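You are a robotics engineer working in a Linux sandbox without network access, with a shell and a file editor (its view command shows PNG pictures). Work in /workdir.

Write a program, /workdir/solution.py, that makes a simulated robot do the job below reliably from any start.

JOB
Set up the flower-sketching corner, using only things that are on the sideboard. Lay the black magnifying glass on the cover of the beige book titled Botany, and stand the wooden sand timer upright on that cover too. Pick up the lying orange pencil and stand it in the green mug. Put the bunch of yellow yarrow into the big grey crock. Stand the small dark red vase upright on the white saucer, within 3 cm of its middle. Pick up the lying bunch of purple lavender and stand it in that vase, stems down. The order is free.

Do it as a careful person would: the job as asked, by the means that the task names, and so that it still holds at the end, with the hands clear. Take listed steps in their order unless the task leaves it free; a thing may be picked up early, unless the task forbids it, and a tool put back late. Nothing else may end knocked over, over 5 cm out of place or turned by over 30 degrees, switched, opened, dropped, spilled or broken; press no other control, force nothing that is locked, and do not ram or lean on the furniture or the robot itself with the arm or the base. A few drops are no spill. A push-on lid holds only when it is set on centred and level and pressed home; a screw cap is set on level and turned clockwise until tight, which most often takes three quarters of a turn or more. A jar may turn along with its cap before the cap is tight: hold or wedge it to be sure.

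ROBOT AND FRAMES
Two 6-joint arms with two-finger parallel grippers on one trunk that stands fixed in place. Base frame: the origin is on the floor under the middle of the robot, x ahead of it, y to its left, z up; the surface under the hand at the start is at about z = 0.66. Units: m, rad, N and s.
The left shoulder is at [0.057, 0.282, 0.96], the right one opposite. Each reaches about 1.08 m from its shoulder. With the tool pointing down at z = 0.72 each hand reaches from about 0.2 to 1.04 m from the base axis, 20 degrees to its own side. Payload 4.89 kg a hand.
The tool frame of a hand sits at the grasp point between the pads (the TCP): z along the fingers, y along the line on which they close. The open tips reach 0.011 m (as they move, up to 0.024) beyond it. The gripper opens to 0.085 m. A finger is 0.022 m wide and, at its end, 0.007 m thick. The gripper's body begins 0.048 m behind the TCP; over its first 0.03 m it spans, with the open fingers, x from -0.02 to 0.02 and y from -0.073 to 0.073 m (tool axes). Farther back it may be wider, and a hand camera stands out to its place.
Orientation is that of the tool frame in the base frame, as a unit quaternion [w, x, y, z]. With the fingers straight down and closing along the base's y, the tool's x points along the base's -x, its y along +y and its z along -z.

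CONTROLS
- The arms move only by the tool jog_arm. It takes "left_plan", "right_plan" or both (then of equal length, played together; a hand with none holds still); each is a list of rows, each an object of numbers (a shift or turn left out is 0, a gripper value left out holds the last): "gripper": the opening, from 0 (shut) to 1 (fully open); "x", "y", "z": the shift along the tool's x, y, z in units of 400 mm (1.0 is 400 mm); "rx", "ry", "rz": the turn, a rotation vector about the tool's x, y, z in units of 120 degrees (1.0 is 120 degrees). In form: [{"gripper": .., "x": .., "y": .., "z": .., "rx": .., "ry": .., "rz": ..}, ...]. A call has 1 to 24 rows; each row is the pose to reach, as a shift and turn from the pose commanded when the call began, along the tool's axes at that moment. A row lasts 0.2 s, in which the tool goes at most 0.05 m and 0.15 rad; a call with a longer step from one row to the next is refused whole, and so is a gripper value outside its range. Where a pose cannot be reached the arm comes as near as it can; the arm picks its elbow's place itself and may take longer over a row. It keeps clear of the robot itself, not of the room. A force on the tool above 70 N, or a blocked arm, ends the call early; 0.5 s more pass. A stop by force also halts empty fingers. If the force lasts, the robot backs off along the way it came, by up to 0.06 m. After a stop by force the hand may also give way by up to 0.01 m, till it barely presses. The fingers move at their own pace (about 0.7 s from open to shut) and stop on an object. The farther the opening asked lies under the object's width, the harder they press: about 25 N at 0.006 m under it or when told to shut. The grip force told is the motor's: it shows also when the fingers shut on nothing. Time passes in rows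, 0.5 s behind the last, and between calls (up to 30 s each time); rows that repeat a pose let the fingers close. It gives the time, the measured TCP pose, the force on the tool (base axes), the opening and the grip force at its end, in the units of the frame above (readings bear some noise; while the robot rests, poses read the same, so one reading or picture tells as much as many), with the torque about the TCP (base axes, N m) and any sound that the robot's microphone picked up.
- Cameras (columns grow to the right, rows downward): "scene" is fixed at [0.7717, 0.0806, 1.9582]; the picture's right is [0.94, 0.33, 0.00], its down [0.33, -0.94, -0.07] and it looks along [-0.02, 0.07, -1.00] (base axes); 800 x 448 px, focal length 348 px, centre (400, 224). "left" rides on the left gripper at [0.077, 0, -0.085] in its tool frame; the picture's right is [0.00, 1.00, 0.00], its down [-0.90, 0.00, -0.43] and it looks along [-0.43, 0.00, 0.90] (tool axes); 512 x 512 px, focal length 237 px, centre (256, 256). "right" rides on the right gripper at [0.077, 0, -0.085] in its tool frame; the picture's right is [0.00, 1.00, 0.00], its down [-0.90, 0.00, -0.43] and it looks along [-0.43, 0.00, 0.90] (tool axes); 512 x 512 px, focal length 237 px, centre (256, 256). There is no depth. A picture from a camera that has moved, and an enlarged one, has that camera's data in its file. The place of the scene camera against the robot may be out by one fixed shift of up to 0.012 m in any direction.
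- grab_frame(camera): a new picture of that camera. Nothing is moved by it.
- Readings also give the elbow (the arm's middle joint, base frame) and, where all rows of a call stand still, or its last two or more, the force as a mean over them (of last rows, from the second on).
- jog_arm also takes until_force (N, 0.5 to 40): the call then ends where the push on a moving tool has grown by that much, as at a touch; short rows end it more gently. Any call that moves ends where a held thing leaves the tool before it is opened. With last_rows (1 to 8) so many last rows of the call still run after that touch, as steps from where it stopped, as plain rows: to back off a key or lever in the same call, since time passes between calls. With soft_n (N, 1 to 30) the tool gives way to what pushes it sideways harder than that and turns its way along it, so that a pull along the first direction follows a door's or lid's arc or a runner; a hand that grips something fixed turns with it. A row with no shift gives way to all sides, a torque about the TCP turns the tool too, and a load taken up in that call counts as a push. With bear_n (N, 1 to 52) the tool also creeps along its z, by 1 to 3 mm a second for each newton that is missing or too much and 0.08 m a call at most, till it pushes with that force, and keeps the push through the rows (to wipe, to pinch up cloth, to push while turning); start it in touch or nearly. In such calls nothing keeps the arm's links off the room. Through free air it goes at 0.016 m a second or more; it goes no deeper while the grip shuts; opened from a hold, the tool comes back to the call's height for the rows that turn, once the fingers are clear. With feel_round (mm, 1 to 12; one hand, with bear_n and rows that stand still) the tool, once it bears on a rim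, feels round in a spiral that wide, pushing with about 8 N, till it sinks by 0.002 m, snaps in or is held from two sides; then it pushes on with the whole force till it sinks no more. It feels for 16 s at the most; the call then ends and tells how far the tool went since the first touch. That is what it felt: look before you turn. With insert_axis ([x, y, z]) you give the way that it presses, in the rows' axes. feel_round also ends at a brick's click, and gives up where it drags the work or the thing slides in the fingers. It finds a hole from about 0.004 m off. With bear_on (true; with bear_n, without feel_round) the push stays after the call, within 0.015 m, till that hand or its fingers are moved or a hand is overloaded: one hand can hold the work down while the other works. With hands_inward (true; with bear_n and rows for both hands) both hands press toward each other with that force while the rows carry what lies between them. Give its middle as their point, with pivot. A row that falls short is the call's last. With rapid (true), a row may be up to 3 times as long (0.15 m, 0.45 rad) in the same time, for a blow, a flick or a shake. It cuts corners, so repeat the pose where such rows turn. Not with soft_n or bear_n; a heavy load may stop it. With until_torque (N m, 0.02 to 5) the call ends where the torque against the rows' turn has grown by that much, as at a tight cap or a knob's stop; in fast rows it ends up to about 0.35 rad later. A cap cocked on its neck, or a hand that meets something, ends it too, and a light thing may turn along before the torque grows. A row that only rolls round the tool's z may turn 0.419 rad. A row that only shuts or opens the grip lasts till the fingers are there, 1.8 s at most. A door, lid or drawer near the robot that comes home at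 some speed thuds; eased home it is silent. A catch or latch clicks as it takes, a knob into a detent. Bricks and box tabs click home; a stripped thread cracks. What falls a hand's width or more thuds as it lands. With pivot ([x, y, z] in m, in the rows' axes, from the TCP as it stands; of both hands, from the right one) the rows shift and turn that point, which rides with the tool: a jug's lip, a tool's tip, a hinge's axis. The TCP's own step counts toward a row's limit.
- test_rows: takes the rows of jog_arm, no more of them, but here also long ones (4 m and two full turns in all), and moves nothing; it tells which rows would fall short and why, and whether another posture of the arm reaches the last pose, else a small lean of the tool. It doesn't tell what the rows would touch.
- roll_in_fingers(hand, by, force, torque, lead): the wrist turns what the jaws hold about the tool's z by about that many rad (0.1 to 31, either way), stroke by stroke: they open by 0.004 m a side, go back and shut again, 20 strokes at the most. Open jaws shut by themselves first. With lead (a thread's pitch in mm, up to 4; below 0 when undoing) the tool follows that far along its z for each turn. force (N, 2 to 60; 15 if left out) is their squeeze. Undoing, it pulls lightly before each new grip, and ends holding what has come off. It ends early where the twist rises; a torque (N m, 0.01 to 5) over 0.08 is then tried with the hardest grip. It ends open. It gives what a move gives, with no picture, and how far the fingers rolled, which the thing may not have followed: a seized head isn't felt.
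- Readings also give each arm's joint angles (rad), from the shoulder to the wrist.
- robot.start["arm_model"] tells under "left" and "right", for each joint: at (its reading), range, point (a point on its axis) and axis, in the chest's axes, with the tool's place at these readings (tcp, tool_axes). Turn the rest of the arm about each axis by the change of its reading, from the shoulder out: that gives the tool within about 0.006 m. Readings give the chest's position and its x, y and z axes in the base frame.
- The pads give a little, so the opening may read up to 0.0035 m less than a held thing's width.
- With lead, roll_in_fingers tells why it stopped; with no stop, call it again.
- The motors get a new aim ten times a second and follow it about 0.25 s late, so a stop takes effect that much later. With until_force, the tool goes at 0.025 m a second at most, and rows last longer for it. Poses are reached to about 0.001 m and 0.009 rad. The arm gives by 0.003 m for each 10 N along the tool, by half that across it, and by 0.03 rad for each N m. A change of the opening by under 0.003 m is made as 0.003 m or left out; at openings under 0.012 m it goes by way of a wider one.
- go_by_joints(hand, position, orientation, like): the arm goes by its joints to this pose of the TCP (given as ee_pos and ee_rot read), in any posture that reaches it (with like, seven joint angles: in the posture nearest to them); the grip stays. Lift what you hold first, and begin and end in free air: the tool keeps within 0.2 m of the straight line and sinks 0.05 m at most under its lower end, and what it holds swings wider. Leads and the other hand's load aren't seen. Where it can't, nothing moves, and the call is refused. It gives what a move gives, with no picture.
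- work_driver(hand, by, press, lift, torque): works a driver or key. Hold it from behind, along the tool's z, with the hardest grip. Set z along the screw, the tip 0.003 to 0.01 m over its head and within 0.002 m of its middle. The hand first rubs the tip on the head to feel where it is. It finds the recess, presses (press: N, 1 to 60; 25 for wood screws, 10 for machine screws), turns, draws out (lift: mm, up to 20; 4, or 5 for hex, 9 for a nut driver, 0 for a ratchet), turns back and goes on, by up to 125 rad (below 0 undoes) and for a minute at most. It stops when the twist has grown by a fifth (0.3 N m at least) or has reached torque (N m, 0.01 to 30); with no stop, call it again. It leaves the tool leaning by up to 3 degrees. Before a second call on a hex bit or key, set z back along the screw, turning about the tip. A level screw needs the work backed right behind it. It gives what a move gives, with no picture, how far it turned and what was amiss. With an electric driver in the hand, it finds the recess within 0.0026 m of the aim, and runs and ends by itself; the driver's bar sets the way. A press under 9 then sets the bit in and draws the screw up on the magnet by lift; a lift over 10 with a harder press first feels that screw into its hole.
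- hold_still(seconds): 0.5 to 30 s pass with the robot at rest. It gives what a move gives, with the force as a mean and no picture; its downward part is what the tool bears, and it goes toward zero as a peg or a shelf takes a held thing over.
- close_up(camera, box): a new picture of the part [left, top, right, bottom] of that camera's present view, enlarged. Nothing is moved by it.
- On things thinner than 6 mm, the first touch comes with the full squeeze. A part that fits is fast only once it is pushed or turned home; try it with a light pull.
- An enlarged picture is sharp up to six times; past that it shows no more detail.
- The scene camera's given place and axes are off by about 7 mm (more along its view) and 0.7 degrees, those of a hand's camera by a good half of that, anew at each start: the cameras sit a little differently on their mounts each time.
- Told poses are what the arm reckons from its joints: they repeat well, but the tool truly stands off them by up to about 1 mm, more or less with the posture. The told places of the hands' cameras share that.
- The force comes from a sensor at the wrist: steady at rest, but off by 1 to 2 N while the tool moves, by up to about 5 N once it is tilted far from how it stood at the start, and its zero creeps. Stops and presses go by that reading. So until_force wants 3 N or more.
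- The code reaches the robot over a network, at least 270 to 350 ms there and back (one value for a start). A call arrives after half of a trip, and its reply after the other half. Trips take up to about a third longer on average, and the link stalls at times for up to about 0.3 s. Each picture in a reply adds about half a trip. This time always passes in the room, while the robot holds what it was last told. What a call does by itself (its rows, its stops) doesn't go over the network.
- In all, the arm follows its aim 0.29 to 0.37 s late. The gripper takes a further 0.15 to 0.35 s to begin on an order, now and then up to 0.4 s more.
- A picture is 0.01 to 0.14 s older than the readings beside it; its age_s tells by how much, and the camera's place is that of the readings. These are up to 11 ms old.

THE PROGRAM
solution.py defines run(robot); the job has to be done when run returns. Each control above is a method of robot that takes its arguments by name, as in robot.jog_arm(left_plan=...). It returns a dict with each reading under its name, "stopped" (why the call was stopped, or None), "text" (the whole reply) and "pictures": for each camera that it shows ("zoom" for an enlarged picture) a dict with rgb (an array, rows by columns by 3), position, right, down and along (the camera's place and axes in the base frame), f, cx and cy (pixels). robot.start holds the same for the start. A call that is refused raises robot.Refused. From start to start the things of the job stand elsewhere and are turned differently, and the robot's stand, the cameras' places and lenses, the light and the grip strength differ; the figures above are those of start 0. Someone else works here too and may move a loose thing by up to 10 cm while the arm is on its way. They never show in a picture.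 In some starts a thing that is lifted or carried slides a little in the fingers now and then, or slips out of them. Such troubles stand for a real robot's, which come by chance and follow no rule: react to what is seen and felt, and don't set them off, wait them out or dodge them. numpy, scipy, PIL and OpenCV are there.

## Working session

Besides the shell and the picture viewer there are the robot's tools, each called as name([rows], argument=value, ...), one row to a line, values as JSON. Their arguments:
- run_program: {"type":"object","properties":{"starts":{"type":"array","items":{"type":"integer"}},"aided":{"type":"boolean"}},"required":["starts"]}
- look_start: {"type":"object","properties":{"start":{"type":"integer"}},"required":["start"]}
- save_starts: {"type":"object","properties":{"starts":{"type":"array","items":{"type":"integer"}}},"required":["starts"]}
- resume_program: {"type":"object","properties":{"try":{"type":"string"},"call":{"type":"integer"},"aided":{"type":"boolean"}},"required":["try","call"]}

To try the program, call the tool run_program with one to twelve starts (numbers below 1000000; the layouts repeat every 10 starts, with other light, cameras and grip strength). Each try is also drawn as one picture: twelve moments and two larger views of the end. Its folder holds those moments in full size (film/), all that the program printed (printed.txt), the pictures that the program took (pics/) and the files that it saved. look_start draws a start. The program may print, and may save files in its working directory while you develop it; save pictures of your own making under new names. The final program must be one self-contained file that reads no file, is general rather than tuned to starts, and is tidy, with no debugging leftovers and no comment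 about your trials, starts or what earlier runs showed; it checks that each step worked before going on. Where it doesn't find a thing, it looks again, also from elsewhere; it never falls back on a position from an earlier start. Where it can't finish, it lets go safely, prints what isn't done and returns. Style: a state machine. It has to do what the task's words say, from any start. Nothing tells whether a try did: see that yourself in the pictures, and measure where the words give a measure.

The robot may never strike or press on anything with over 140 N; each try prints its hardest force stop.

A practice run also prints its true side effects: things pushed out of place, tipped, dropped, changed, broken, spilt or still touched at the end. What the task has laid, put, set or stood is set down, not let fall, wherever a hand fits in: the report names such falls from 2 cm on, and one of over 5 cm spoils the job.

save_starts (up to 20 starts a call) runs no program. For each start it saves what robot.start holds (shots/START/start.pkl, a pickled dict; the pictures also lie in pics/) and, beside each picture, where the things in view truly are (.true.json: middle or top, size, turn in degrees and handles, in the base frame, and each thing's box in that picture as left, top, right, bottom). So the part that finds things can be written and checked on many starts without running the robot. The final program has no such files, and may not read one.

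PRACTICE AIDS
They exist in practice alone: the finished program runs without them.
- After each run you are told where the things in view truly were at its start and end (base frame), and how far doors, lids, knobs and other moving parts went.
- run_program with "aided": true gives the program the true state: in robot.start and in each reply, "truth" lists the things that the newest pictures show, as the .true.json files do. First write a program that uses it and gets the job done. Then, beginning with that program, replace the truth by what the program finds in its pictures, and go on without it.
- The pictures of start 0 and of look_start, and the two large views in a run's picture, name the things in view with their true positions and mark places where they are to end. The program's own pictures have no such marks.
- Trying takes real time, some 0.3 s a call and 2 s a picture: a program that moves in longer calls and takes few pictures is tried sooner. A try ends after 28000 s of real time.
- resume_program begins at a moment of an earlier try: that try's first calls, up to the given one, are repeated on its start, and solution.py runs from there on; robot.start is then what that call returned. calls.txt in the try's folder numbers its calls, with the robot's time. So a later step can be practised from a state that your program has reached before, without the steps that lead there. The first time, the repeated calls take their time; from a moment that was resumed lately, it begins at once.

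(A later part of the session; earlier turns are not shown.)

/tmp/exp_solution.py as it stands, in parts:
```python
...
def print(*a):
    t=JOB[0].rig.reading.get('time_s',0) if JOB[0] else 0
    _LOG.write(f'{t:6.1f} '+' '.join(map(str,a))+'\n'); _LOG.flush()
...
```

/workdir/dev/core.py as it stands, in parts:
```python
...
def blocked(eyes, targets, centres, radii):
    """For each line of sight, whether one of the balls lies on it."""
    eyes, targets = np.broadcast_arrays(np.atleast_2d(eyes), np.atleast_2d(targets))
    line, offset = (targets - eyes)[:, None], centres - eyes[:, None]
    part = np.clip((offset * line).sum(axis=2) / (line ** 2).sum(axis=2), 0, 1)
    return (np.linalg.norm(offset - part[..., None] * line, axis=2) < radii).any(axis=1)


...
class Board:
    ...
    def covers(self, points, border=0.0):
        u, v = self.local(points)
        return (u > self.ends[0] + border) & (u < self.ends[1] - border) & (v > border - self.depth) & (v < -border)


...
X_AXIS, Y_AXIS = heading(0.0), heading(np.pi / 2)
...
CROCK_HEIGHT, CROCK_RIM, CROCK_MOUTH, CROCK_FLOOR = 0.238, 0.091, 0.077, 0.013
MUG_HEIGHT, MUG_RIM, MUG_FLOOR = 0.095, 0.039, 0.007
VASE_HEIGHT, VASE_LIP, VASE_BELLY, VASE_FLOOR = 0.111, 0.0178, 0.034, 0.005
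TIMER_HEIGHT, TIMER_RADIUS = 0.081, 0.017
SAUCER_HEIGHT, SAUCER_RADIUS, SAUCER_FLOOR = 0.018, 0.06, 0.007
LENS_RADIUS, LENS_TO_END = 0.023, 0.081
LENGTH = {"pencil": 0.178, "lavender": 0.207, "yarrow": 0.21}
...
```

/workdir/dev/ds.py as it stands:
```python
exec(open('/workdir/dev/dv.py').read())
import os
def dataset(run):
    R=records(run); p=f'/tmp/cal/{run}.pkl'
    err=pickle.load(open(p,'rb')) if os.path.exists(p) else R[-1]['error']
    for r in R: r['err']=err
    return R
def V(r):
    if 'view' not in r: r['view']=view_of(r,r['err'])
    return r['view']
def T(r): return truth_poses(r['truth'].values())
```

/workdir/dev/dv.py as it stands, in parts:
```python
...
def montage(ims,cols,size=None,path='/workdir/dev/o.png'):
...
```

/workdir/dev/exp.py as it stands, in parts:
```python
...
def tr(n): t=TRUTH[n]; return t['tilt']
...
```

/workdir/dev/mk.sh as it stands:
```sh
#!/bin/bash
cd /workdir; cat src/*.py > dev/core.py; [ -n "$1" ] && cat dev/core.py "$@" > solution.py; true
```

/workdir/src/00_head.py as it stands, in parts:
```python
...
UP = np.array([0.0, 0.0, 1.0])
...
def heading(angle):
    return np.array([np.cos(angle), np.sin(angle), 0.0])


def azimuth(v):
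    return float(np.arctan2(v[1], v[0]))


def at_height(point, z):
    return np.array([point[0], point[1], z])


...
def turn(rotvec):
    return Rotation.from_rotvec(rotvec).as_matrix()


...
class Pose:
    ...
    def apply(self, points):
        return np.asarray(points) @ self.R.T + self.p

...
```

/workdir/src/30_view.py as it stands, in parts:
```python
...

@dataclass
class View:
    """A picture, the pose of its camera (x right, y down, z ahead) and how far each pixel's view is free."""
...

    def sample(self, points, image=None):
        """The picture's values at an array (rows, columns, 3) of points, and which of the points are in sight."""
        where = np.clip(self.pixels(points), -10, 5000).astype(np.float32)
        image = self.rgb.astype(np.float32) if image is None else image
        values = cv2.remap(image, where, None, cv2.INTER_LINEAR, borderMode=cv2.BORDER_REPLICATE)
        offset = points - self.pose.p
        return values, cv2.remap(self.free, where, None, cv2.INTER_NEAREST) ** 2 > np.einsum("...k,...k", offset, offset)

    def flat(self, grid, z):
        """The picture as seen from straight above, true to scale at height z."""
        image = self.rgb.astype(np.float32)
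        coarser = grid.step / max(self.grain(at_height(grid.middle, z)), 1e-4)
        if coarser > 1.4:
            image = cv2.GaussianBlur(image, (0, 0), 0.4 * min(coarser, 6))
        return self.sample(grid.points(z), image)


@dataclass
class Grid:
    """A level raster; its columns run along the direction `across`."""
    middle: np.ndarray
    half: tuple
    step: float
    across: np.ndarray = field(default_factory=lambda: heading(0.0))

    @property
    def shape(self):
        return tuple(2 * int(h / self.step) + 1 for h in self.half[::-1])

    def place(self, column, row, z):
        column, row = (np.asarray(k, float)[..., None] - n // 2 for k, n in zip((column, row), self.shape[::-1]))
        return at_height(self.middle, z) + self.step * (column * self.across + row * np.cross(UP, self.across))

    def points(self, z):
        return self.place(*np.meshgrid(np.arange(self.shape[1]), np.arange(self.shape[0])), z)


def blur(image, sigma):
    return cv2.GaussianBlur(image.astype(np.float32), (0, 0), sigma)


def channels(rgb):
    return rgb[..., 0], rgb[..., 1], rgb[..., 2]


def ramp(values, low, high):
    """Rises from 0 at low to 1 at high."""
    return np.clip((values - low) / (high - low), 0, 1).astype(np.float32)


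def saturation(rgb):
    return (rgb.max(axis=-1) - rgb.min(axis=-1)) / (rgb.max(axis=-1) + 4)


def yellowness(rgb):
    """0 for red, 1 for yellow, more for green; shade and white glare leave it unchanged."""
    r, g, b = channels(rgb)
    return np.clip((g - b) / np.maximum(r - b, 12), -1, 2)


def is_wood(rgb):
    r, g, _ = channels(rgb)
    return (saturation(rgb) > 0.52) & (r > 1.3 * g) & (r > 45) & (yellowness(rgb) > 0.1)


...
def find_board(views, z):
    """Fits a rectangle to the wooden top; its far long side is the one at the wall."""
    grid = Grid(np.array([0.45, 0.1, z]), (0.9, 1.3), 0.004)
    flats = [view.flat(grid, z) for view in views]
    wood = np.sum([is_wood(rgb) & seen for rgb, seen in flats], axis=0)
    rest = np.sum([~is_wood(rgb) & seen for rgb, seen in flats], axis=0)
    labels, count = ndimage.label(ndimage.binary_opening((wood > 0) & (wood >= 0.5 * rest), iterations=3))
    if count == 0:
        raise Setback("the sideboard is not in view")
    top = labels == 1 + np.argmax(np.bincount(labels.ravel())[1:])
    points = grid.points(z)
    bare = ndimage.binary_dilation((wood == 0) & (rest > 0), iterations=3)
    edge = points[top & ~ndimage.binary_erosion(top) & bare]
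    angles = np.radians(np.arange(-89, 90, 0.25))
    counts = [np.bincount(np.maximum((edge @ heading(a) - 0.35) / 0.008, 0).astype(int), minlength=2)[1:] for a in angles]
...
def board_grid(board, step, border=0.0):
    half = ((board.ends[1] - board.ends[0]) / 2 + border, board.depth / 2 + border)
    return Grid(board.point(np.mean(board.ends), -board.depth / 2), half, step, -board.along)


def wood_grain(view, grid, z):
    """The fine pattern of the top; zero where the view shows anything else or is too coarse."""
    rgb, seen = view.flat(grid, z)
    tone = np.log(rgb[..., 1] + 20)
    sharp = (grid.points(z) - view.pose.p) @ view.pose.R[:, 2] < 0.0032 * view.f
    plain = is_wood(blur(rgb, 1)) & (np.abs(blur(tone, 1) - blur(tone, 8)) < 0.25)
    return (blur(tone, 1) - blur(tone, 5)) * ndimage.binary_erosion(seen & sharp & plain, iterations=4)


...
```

View /workdir/dev/o.png

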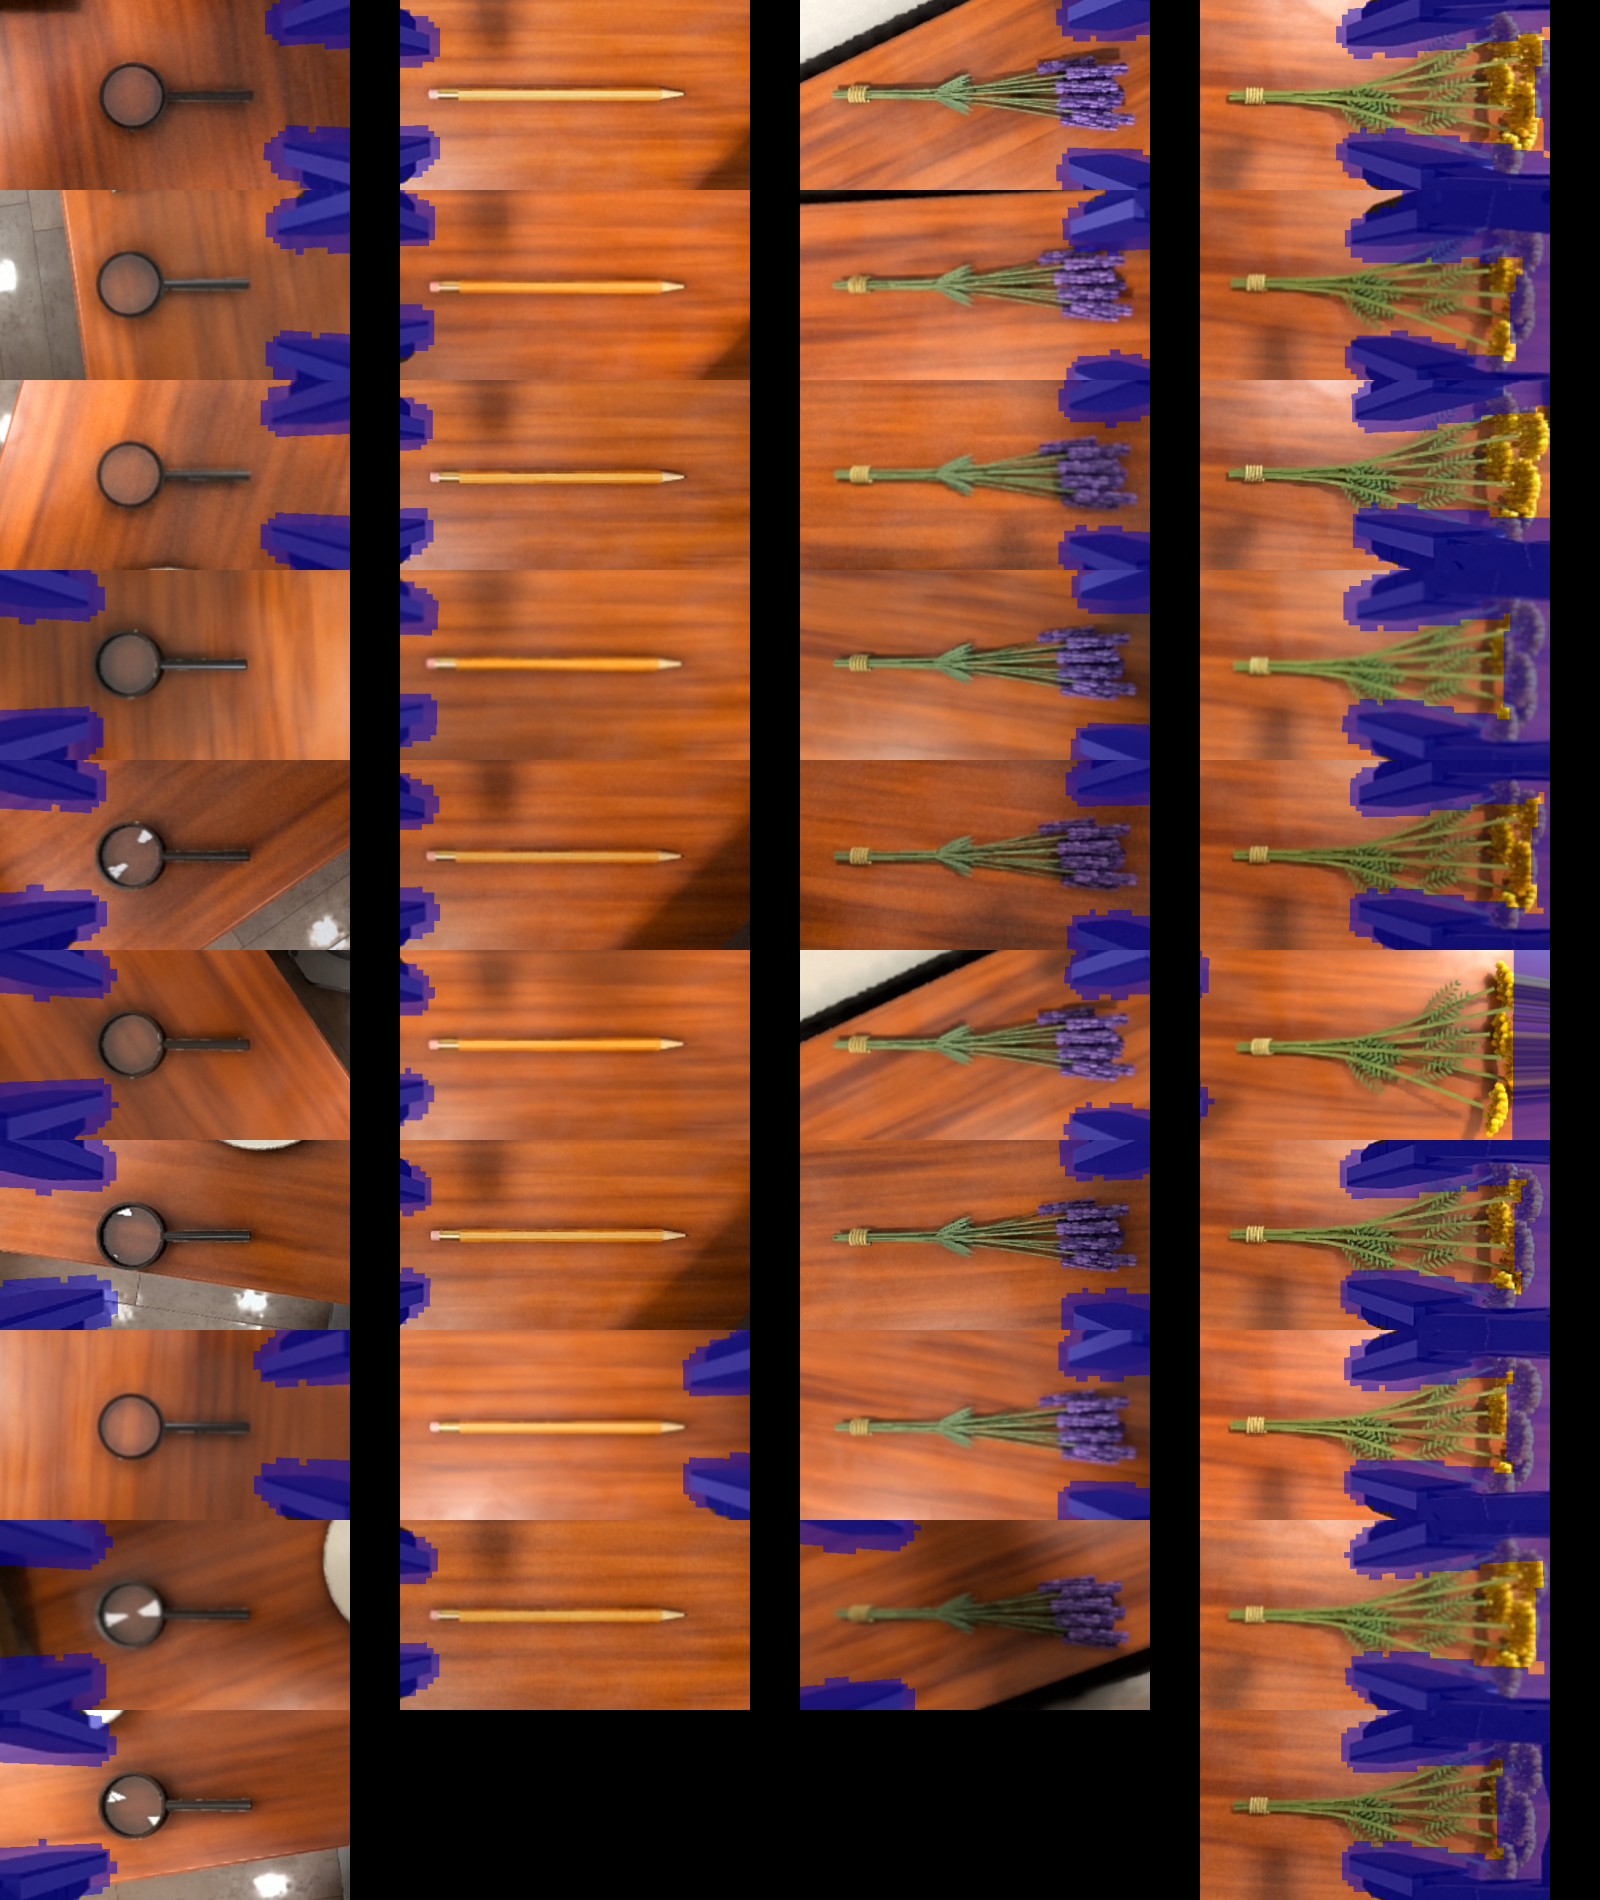

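```bash
cd /workdir; python - <<'E'
s=open('src/30_view.py').read()
i=s.index('    def sample(self'); j=s.index('@dataclass\nclass Grid')
s=s[:i]+'''    def flat(self, grid, z):
        """The picture as seen from straight above, true to scale at height z, and the size of its pixels there.

        The size is infinite where the view is blocked.
        """
        corner = grid.place(0, 0, z)
        local = self.pose.R.T @ np.column_stack([grid.place(1, 0, z) - corner, grid.place(0, 1, z) - corner, corner - self.pose.p])
        warp = np.vstack([self.f * local[:2] + np.outer(self.centre, local[2]), local[2]])
        image, coarser = self.rgb, grid.step / max(self.grain(at_height(grid.middle, z)), 3e-4)
        if coarser > 1.4:
            image = cv2.GaussianBlur(image, (0, 0), 0.4 * min(coarser, 6))
        size, flags = grid.shape[::-1], cv2.WARP_INVERSE_MAP
        rgb = cv2.warpPerspective(image, warp, size, flags=flags | cv2.INTER_LINEAR, borderMode=cv2.BORDER_REPLICATE)
        free = cv2.warpPerspective(self.free, warp, size, flags=flags | cv2.INTER_NEAREST)
        columns, rows = np.arange(size[0], dtype=np.float32), np.arange(size[1], dtype=np.float32)[:, None]
        x, y, depth = (a * columns + (b * rows + c) for a, b, c in local.astype(np.float32))
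        seen = (depth > 0) & (free ** 2 > x ** 2 + y ** 2 + depth ** 2)
        return rgb.astype(np.float32), np.where(seen, depth / np.float32(self.f), np.float32(np.inf))


'''+s[j:]
s=s.replace('''    flats = [view.flat(grid, z) for view in views]
    wood = np.sum([is_wood(rgb) & seen for rgb, seen in flats], axis=0)
    rest = np.sum([~is_wood(rgb) & seen for rgb, seen in flats], axis=0)
''','''    flats = [(is_wood(rgb), np.isfinite(grain)) for rgb, grain in (view.flat(grid, z) for view in views)]
    wood = np.sum([wooden & seen for wooden, seen in flats], axis=0)
    rest = np.sum([~wooden & seen for wooden, seen in flats], axis=0)
''')
s=s.replace('''    rgb, seen = view.flat(grid, z)
    tone = np.log(rgb[..., 1] + 20)
    sharp = (grid.points(z) - view.pose.p) @ view.pose.R[:, 2] < 0.0032 * view.f
''','''    rgb, grain = view.flat(grid, z)
    tone = np.log(rgb[..., 1] + 20)
''').replace('seen & sharp & plain','plain & (grain < 0.0032)')
s=s.replace('''    return (rgb.max(axis=-1) - rgb.min(axis=-1)) / (rgb.max(axis=-1) + 4)
''','''    r, g, b = channels(rgb)
    most = np.maximum(np.maximum(r, g), b)
    return (most - np.minimum(np.minimum(r, g), b)) / (most + 4)
''')
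open('src/30_view.py','w').write(s)
E
cat > src/40_find.py <<'E'
# ---------------------------------------------------------------- finding things
# A feature turns a picture from above, with the size of its pixels, into values from 0 to 1.

def green(rgb, _):
    r, g, b = channels(rgb)
    return ramp(g / (r + 2), 0.74, 0.95) * ramp((g - b) / (g + 10), 0.08, 0.2)


def deep_green(rgb, _):
    r, g, b = channels(rgb)
    return ramp((g - np.maximum(r, b)) / (g + 10), 0.05, 0.2)


def purple(rgb, _):
    r, g, b = channels(rgb)
    return ramp((b - g) / (b + 10), 0.06, 0.25) * ramp((r - g) / (b + 10), 0.0, 0.08)


def yellow(rgb, _):
    r, g, _ = channels(rgb)
    return ramp(yellowness(rgb), 0.52, 0.66) * ramp(saturation(rgb), 0.55, 0.72) * ramp(g / (r + 2), 1.0, 0.92)


def beige(rgb, _):
    r, g, b = channels(rgb)
    return ramp(yellowness(rgb), 0.5, 0.62) * ramp(saturation(rgb), 0.62, 0.5) * ramp(r - b, 18, 40) * ramp(g / (r + 2), 1.08, 1.02)


def light_wood(rgb, _):
    tone = yellowness(rgb)
    return ramp(tone, 0.4, 0.5) * ramp(tone, 0.78, 0.66) * ramp(saturation(rgb), 0.36, 0.48)


def colourless(rgb, _):
    return ramp(saturation(rgb), 0.34, 0.2) * ramp(rgb[..., 1], 20, 45)


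def white(rgb, step):
    return colourless(rgb, step) * ramp(rgb[..., 1], 90, 150)


def dark_red(rgb, _):
    r, g, _ = channels(rgb)
    return ramp(yellowness(rgb), 0.24, 0.14) * ramp(r / (g + 3), 1.3, 1.8)


def narrow(image, size, step, operation):
    """What is left of the image when light (opening) or dark (closing) parts narrower than size are taken out."""
    return cv2.morphologyEx(image, operation, np.ones((2 * int(size / step / 2) + 1,) * 2, np.uint8))


def dark_line(rgb, step):
    return ramp(rgb[..., 0] / (narrow(rgb[..., 0], 0.014, step, cv2.MORPH_CLOSE) + 4), 0.85, 0.45)


def dark_spot(rgb, step):
    return ramp(rgb[..., 0] / (narrow(rgb[..., 0], 0.045, step, cv2.MORPH_CLOSE) + 4), 0.8, 0.3)


def orange_line(rgb, step):
    lighter = rgb[..., 1] / (narrow(rgb[..., 1], 0.014, step, cv2.MORPH_OPEN) + 4)
    return ramp(lighter, 1.08, 1.35) * ramp(rgb[..., 0] / (rgb[..., 1] + 2), 1.0, 1.12)


def orientation(image):
    """The gradient with its angle doubled, as a complex number; summed over the channels."""
    x, y = (cv2.Sobel(image, cv2.CV_32F, *order, scale=1 / 8) for order in ((1, 0), (0, 1)))
    return np.atleast_3d((x * x - y * y) + 2j * x * y).sum(axis=2).astype(np.complex64)


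def outline(rgb, _):
    edges = orientation(np.log(blur(rgb, 0.8) + 12))
    return edges / (np.abs(edges) + 0.004)


# A shape gives the signed distance of points (x, y) from its border.

def disc(radius):
    return lambda x, y: np.hypot(x, y) - radius


def ring(radius, half):
    return lambda x, y: np.abs(np.hypot(x, y) - radius) - half


def bar(start, end, half, end_half=None):
    """Runs along x; it may widen toward its end."""
    def distance(x, y):
        width = np.interp(x, [start, end], [half, end_half or half])
        return np.maximum(np.abs(x - (start + end) / 2) - (end - start) / 2, np.abs(y) - width)
    return distance


def joined(*shapes):
    return lambda x, y: np.min([shape(x, y) for shape in shapes], axis=0)


@dataclass(frozen=True)
class Cue:
    """A feature that fills a shape at some height over the thing's frame, and is absent in a margin around it."""
    feature: callable
    height: float
    shape: callable
    margin: float = 0.0
    weight: float = 1.0

    def kernel(self, x, y, step):
        distance = self.shape(x, y).astype(np.float32)
        if self.feature is outline:
            band = np.exp(-(distance / (1.2 * step)) ** 2)
            return np.conj(orientation(distance / step)) * band / band.sum()
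        inside = ramp(distance, step / 2, -step / 2)
        around = ramp(distance, self.margin + step / 2, self.margin - step / 2) - inside
        return inside / inside.sum() - around / max(around.sum(), 1)


@dataclass(frozen=True)
class Looks:
    """How a thing looks: cues within `reach` of the point `middle` on its x axis; it repeats after `period` degrees."""
    cues: list
    reach: float
    middle: float = 0.0
    period: float = 0.0
    least: float = 0.35


LOOKS = {
    "crock": Looks([Cue(outline, CROCK_HEIGHT, disc(CROCK_RIM)), Cue(outline, CROCK_HEIGHT, disc(CROCK_MOUTH)),
                    Cue(colourless, CROCK_HEIGHT, ring(0.084, 0.006), weight=0.5), Cue(colourless, 0.03, disc(0.08), weight=0.5)], 0.1),
    "book": Looks([Cue(beige, 0.0, bar(-0.0855, 0.0855, 0.11), 0.02), Cue(outline, 0.0, bar(-0.0855, 0.0855, 0.11))], 0.165, period=180),
    "saucer": Looks([Cue(white, SAUCER_HEIGHT, disc(SAUCER_RADIUS), 0.01), Cue(outline, SAUCER_HEIGHT, disc(SAUCER_RADIUS))], 0.075),
    "mug": Looks([Cue(outline, MUG_HEIGHT, disc(MUG_RIM - 0.001)), Cue(colourless, MUG_HEIGHT, disc(0.035), 0.008),
                  Cue(deep_green, 0.02, disc(0.036), weight=0.7), Cue(deep_green, 0.065, bar(0.043, 0.072, 0.007), 0.01, 0.7)], 0.09, period=360),
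    "vase": Looks([Cue(dark_red, 0.035, disc(0.032), 0.008), Cue(dark_spot, VASE_HEIGHT, disc(0.016), 0.004),
                   Cue(outline, VASE_HEIGHT, disc(VASE_LIP - 0.001))], 0.045),
    "timer": Looks([Cue(light_wood, TIMER_HEIGHT, disc(TIMER_RADIUS), 0.005), Cue(outline, TIMER_HEIGHT, disc(TIMER_RADIUS)),
                    Cue(light_wood, 0.005, disc(TIMER_RADIUS), 0.005, 0.4)], 0.027),
    "magnifier": Looks([Cue(dark_line, 0.005, ring(LENS_RADIUS - 0.0015, 0.002), 0.005),
                        Cue(dark_line, 0.005, bar(LENS_RADIUS, LENS_TO_END, 0.004), 0.005)], 0.062, 0.029, 360),
    "pencil": Looks([Cue(orange_line, 0.005, bar(0.0, LENGTH["pencil"], 0.0038), 0.005)], 0.098, 0.089, 180),
    "lavender": Looks([Cue(purple, 0.016, bar(0.154, 0.2, 0.022), 0.008),
                       Cue(green, 0.008, joined(bar(0.0, 0.07, 0.004), bar(0.07, 0.1, 0.006, 0.012), bar(0.1, 0.152, 0.006, 0.015)), 0.007)],
                      0.115, 0.103, 360),
    "yarrow": Looks([Cue(yellow, 0.02, bar(0.178, 0.208, 0.05), 0.01, 0.7), Cue(green, 0.01, bar(0.0, 0.06, 0.005), 0.007),
                     Cue(green, 0.014, bar(0.06, 0.172, 0.008, 0.038), 0.012, 0.7)], 0.135, 0.105, 360),
}


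@dataclass
class Sighting:
    """Where a thing was seen, how well its visible part fits, and how much of it was visible."""
    pose: Pose
    fit: float
    visible: float


def evidence(cue, views, grid, z):
    """The cue's feature as a mean over the views, the sharper ones counting more, and where any view gives it."""
    total, weights = 0.0, 0.0
    for view in views:
        rgb, grain = view.flat(grid, z + cue.height)
        weight = 1 / np.maximum(grain, 0.0015) ** 2
        if weight.any():
            total, weights = total + cue.feature(rgb, grid.step) * weight, weights + weight
    weights = weights + np.zeros(grid.shape, np.float32)
    return total / np.maximum(weights, 1), weights > 0


def best_match(looks, views, grid, z, yaws, allowed):
    """The best sighting on the grid, at one of the yaws, whose middle lies where allowed(points) holds."""
    maps = [evidence(cue, views, grid, z) for cue in looks.cues]
    shares = np.array([cue.weight for cue in looks.cues]) / sum(cue.weight for cue in looks.cues)
    patch = Grid(np.zeros(3), (looks.reach,) * 2, grid.step, grid.across)
    offsets, barred, best = patch.points(0.0), ~allowed(grid.points(z)), None
    for yaw in yaws:
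        x, y = offsets @ heading(yaw) + looks.middle, offsets @ heading(yaw + np.pi / 2)
        kernels = [share * cue.kernel(x, y, grid.step) for share, cue in zip(shares, looks.cues)]
        score = sum(correlate(values, kernel) for (values, _), kernel in zip(maps, kernels)) - 9 * barred
        row, column = np.unravel_index(np.argmax(score), score.shape)
        if best is None or score[row, column] > best[0]:
            best = score[row, column], row, column, yaw, kernels
    score, row, column, yaw, kernels = best
    visible = sum(share * correlate(seen.astype(np.float32), np.abs(kernel) / np.abs(kernel).sum())[row, column]
                  for share, (_, seen), kernel in zip(shares, maps, kernels))
    pose = Pose(grid.place(column, row, z) - looks.middle * heading(yaw), turn(yaw * UP))
    return Sighting(pose, float(score / max(visible, 0.3)), float(visible))


def correlate(values, kernel):
    if np.iscomplexobj(kernel):
        return correlate(values.real, kernel.real) - correlate(values.imag, kernel.imag)
    return cv2.filter2D(np.ascontiguousarray(values), -1, kernel.astype(np.float32), borderType=cv2.BORDER_CONSTANT)


def sight(name, views, board, z, near=None, radius=0.13):
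    """Searches for a thing whose frame lies at height z: all over the top, or within a radius of where it was."""
    looks = LOOKS[name]
    step = 0.003 if looks.reach > 0.07 and name != "pencil" else 0.002
    if near is None:
        grid, allowed = board_grid(board, step, 0.2), lambda points: board.covers(points + 0.01 * board.inward, -0.03)
    else:
        middle = near.apply(looks.middle * X_AXIS)
        grid = Grid(middle, (radius + looks.reach,) * 2, step, board.along)
        allowed = lambda points: np.linalg.norm((points - middle)[..., :2], axis=-1) < radius
    spacing = 2.2 * step / looks.reach
    found = best_match(looks, views, grid, z, np.arange(0, np.radians(looks.period) + 1e-6, spacing), allowed)
    middle, yaw = found.pose.apply(looks.middle * X_AXIS), azimuth(found.pose.R[:, 0])
    grid = Grid(middle, (looks.reach + 0.008,) * 2, step / 3, board.along)
    return best_match(looks, views, grid, z, yaw + spacing * (np.linspace(-1, 1, 11) if looks.period else np.zeros(1)),
                      lambda points: np.linalg.norm((points - middle)[..., :2], axis=-1) < 0.008)


E
bash dev/mk.sh
cat > dev/f1.py <<'E'
# global search on survey views
exec(open('/workdir/dev/ds.py').read())
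def errs(name,P,Q):
    m=LOOKS[name].middle*X_AXIS; d=Q.R.T@(P.apply(m)-Q.apply(m)); per=LOOKS[name].period
    a=(np.degrees(azimuth(P.R[:,0])-azimuth(Q.R[:,0]))+per/2)%per-per/2 if per else 0
    return f'{d[0]*1000:.0f},{d[1]*1000:.0f}'+(f',{a:.0f}d' if per else '')
if __name__=='__main__':
  names=sys.argv[1].split(',') if sys.argv[1]!='all' else list(LOOKS)
  for k in sys.argv[2:]:
    R=dataset(k); S=[r for r in R if r['state']=='survey']; views=[V(r) for r in S]; b=find_board(views,.66); tr=T(S[-1]); out=[]; t0=time.time()
    for n in names:
        s=sight(n,views,b,.66+.04*(n=='book'))
        out.append(f"{n[:3]} {errs(n,s.pose,tr[n]) if n in tr else '?'} {s.fit:.2f}")
    print(k[-2:],' | '.join(out),f'{time.time()-t0:.0f}s',flush=True)
E
python dev/f1.py all 013_start2{0,1,2,3,4} > /tmp/c1a.txt 2>&1 & python dev/f1.py all 013_start2{5,6,7,8,9} > /tmp/c1b.txt 2>&1; wait; cat /tmp/c1a.txt /tmp/c1b.txt
```

```text
20 cro 4,-2 0.58 | boo 1,1,-0d 0.68 | sau 0,2 0.82 | mug 1,-2,2d 0.56 | vas 1,1 0.59 | tim -0,0 0.55 | mag 1,1,0d 0.64 | pen -3,-0,-0d 0.72 | lav 0,0,-1d 0.63 | yar 1,2,0d 0.46 21s
21 cro -10,-4 0.59 | boo -23,23,-90d 0.40 | sau 0,1 0.84 | mug 2,0,-5d 0.56 | vas 0,-2 0.49 | tim -1,-2 0.64 | mag -0,1,-0d 0.47 | pen -4,1,0d 0.71 | lav 1,2,0d 0.58 | yar 2,-0,0d 0.40 18s
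22 cro 4,3 0.59 | boo 0,-2,-0d 0.69 | sau -1,0 0.90 | mug 2,4,-7d 0.50 | vas -0,-1 0.55 | tim -1,-1 0.63 | mag -0,1,0d 0.52 | pen -4,1,-0d 0.74 | lav 3,-1,0d 0.63 | yar 1,0,1d 0.43 20s
23 cro -9,4 0.56 | boo -0,2,-0d 0.71 | sau 2,2 0.85 | mug 0,-2,-3d 0.57 | vas 1,1 0.60 | tim 0,1 0.68 | mag -3,-0,-0d 0.58 | pen -4,-1,0d 0.75 | lav 2,-1,-0d 0.63 | yar 2,3,1d 0.44 20s
24 cro 4,-1 0.54 | boo -10,0,-0d 0.48 | sau 1,-0 0.90 | mug 3,-0,-2d 0.50 | vas -0,0 0.56 | tim 0,-1 0.54 | mag -1,-0,-0d 0.59 | pen -4,1,0d 0.71 | lav 4,-1,-1d 0.54 | yar 3,-0,-0d 0.36 17s
25 cro 2,-3 0.54 | boo -22,0,0d 0.36 | sau -1,1 0.92 | mug 1,-1,-2d 0.52 | vas 0,0 0.57 | tim -1,0 0.65 | mag -1,-1,-0d 0.53 | pen -2,-1,0d 0.73 | lav 3,2,0d 0.56 | yar 1,1,0d 0.39 20s
26 cro 2,-1 0.56 | boo -1,-1,-0d 0.66 | sau -1,1 0.87 | mug 0,3,-1d 0.55 | vas -0,0 0.56 | tim -3,0 0.53 | mag 2,1,0d 0.57 | pen -1,1,0d 0.75 | lav 2,1,-0d 0.59 | yar 0,0,1d 0.40 18s
27 cro 1,-1 0.58 | boo -2,0,-0d 0.69 | sau -1,1 0.86 | mug 1,-3,5d 0.52 | vas -1,1 0.61 | tim -2,0 0.59 | mag -0,3,0d 0.60 | pen -1,0,0d 0.78 | lav 3,3,1d 0.57 | yar -0,0,1d 0.40 19s
28 cro 3,-2 0.57 | boo -1,-1,-0d 0.75 | sau -1,1 0.92 | mug 1,-2,-2d 0.61 | vas -0,0 0.51 | tim -1,0 0.60 | mag 1,-1,-0d 0.51 | pen -3,0,0d 0.77 | lav 2,-1,-0d 0.63 | yar 1,1,0d 0.43 20s
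29 cro 3,-0 0.57 | boo -1,0,-0d 0.75 | sau -1,2 0.91 | mug 1,2,-2d 0.59 | vas -1,0 0.54 | tim -2,-1 0.63 | mag 1,-0,-0d 0.58 | pen -4,-0,0d 0.76 | lav 3,-2,-1d 0.59 | yar 1,1,0d 0.39 17s
```

```bash
cd /workdir; cat > /tmp/a.py <<'E'
exec(open('/workdir/dev/ds.py').read())
ims=[]
for k in (21,24,25,23):
    R=dataset(f'013_start{k}'); S=[r for r in R if r['state']=='survey']; P=T(S[-1])['book']
    g=Grid(P.p,(.16,.16),.0015,P.R[:,0]); views=[V(r) for r in S]
    fl=[v.flat(g,.7) for v in views]; order=np.argsort([-(np.isfinite(gr).mean()/np.median(np.minimum(gr,.01))) for _,gr in fl])[:5]
    for i in order: rgb,gr=fl[i]; rgb[~np.isfinite(gr)]*=.3; ims.append(rgb); print(k,i,rgb[130,106],end='; ')
    print()
    ims.append(255*evidence(LOOKS['book'].cues[0],views,g,.7)[0])
    P=T(S[-1])['crock'];g=Grid(P.p,(.13,.13),.0012); ims.append(255*np.abs(evidence(LOOKS['crock'].cues[0],views,g,.66)[0]))
    cv2.circle(ims[-1],(108,108),int(.091/.0012),128); cv2.circle(ims[-1],(108,108),int(.077/.0012),128)
    ims.append(views[11].flat(g,.898)[0])
montage(ims,8,(230,230))
E
python /tmp/a.py
```

```text
21 10 [238. 206. 149.]; 21 6 [253. 244. 189.]; 21 7 [243. 246. 199.]; 21 8 [243. 244. 197.]; 21 1 [252. 228. 170.]; 
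24 10 [254. 208. 137.]; 24 6 [255. 234. 172.]; 24 7 [236. 223. 174.]; 24 8 [248. 237. 188.]; 24 2 [252. 246. 198.]; 
25 10 [246. 201. 136.]; 25 6 [205. 162. 104.]; 25 7 [222. 180. 123.]; 25 2 [228. 183. 123.]; 25 8 [246. 215. 158.]; 
23 10 [210. 176. 125.]; 23 11 [217. 190. 136.]; 23 6 [251. 238. 181.]; 23 7 [248. 242. 186.]; 23 0 [212. 180. 128.]; 
```

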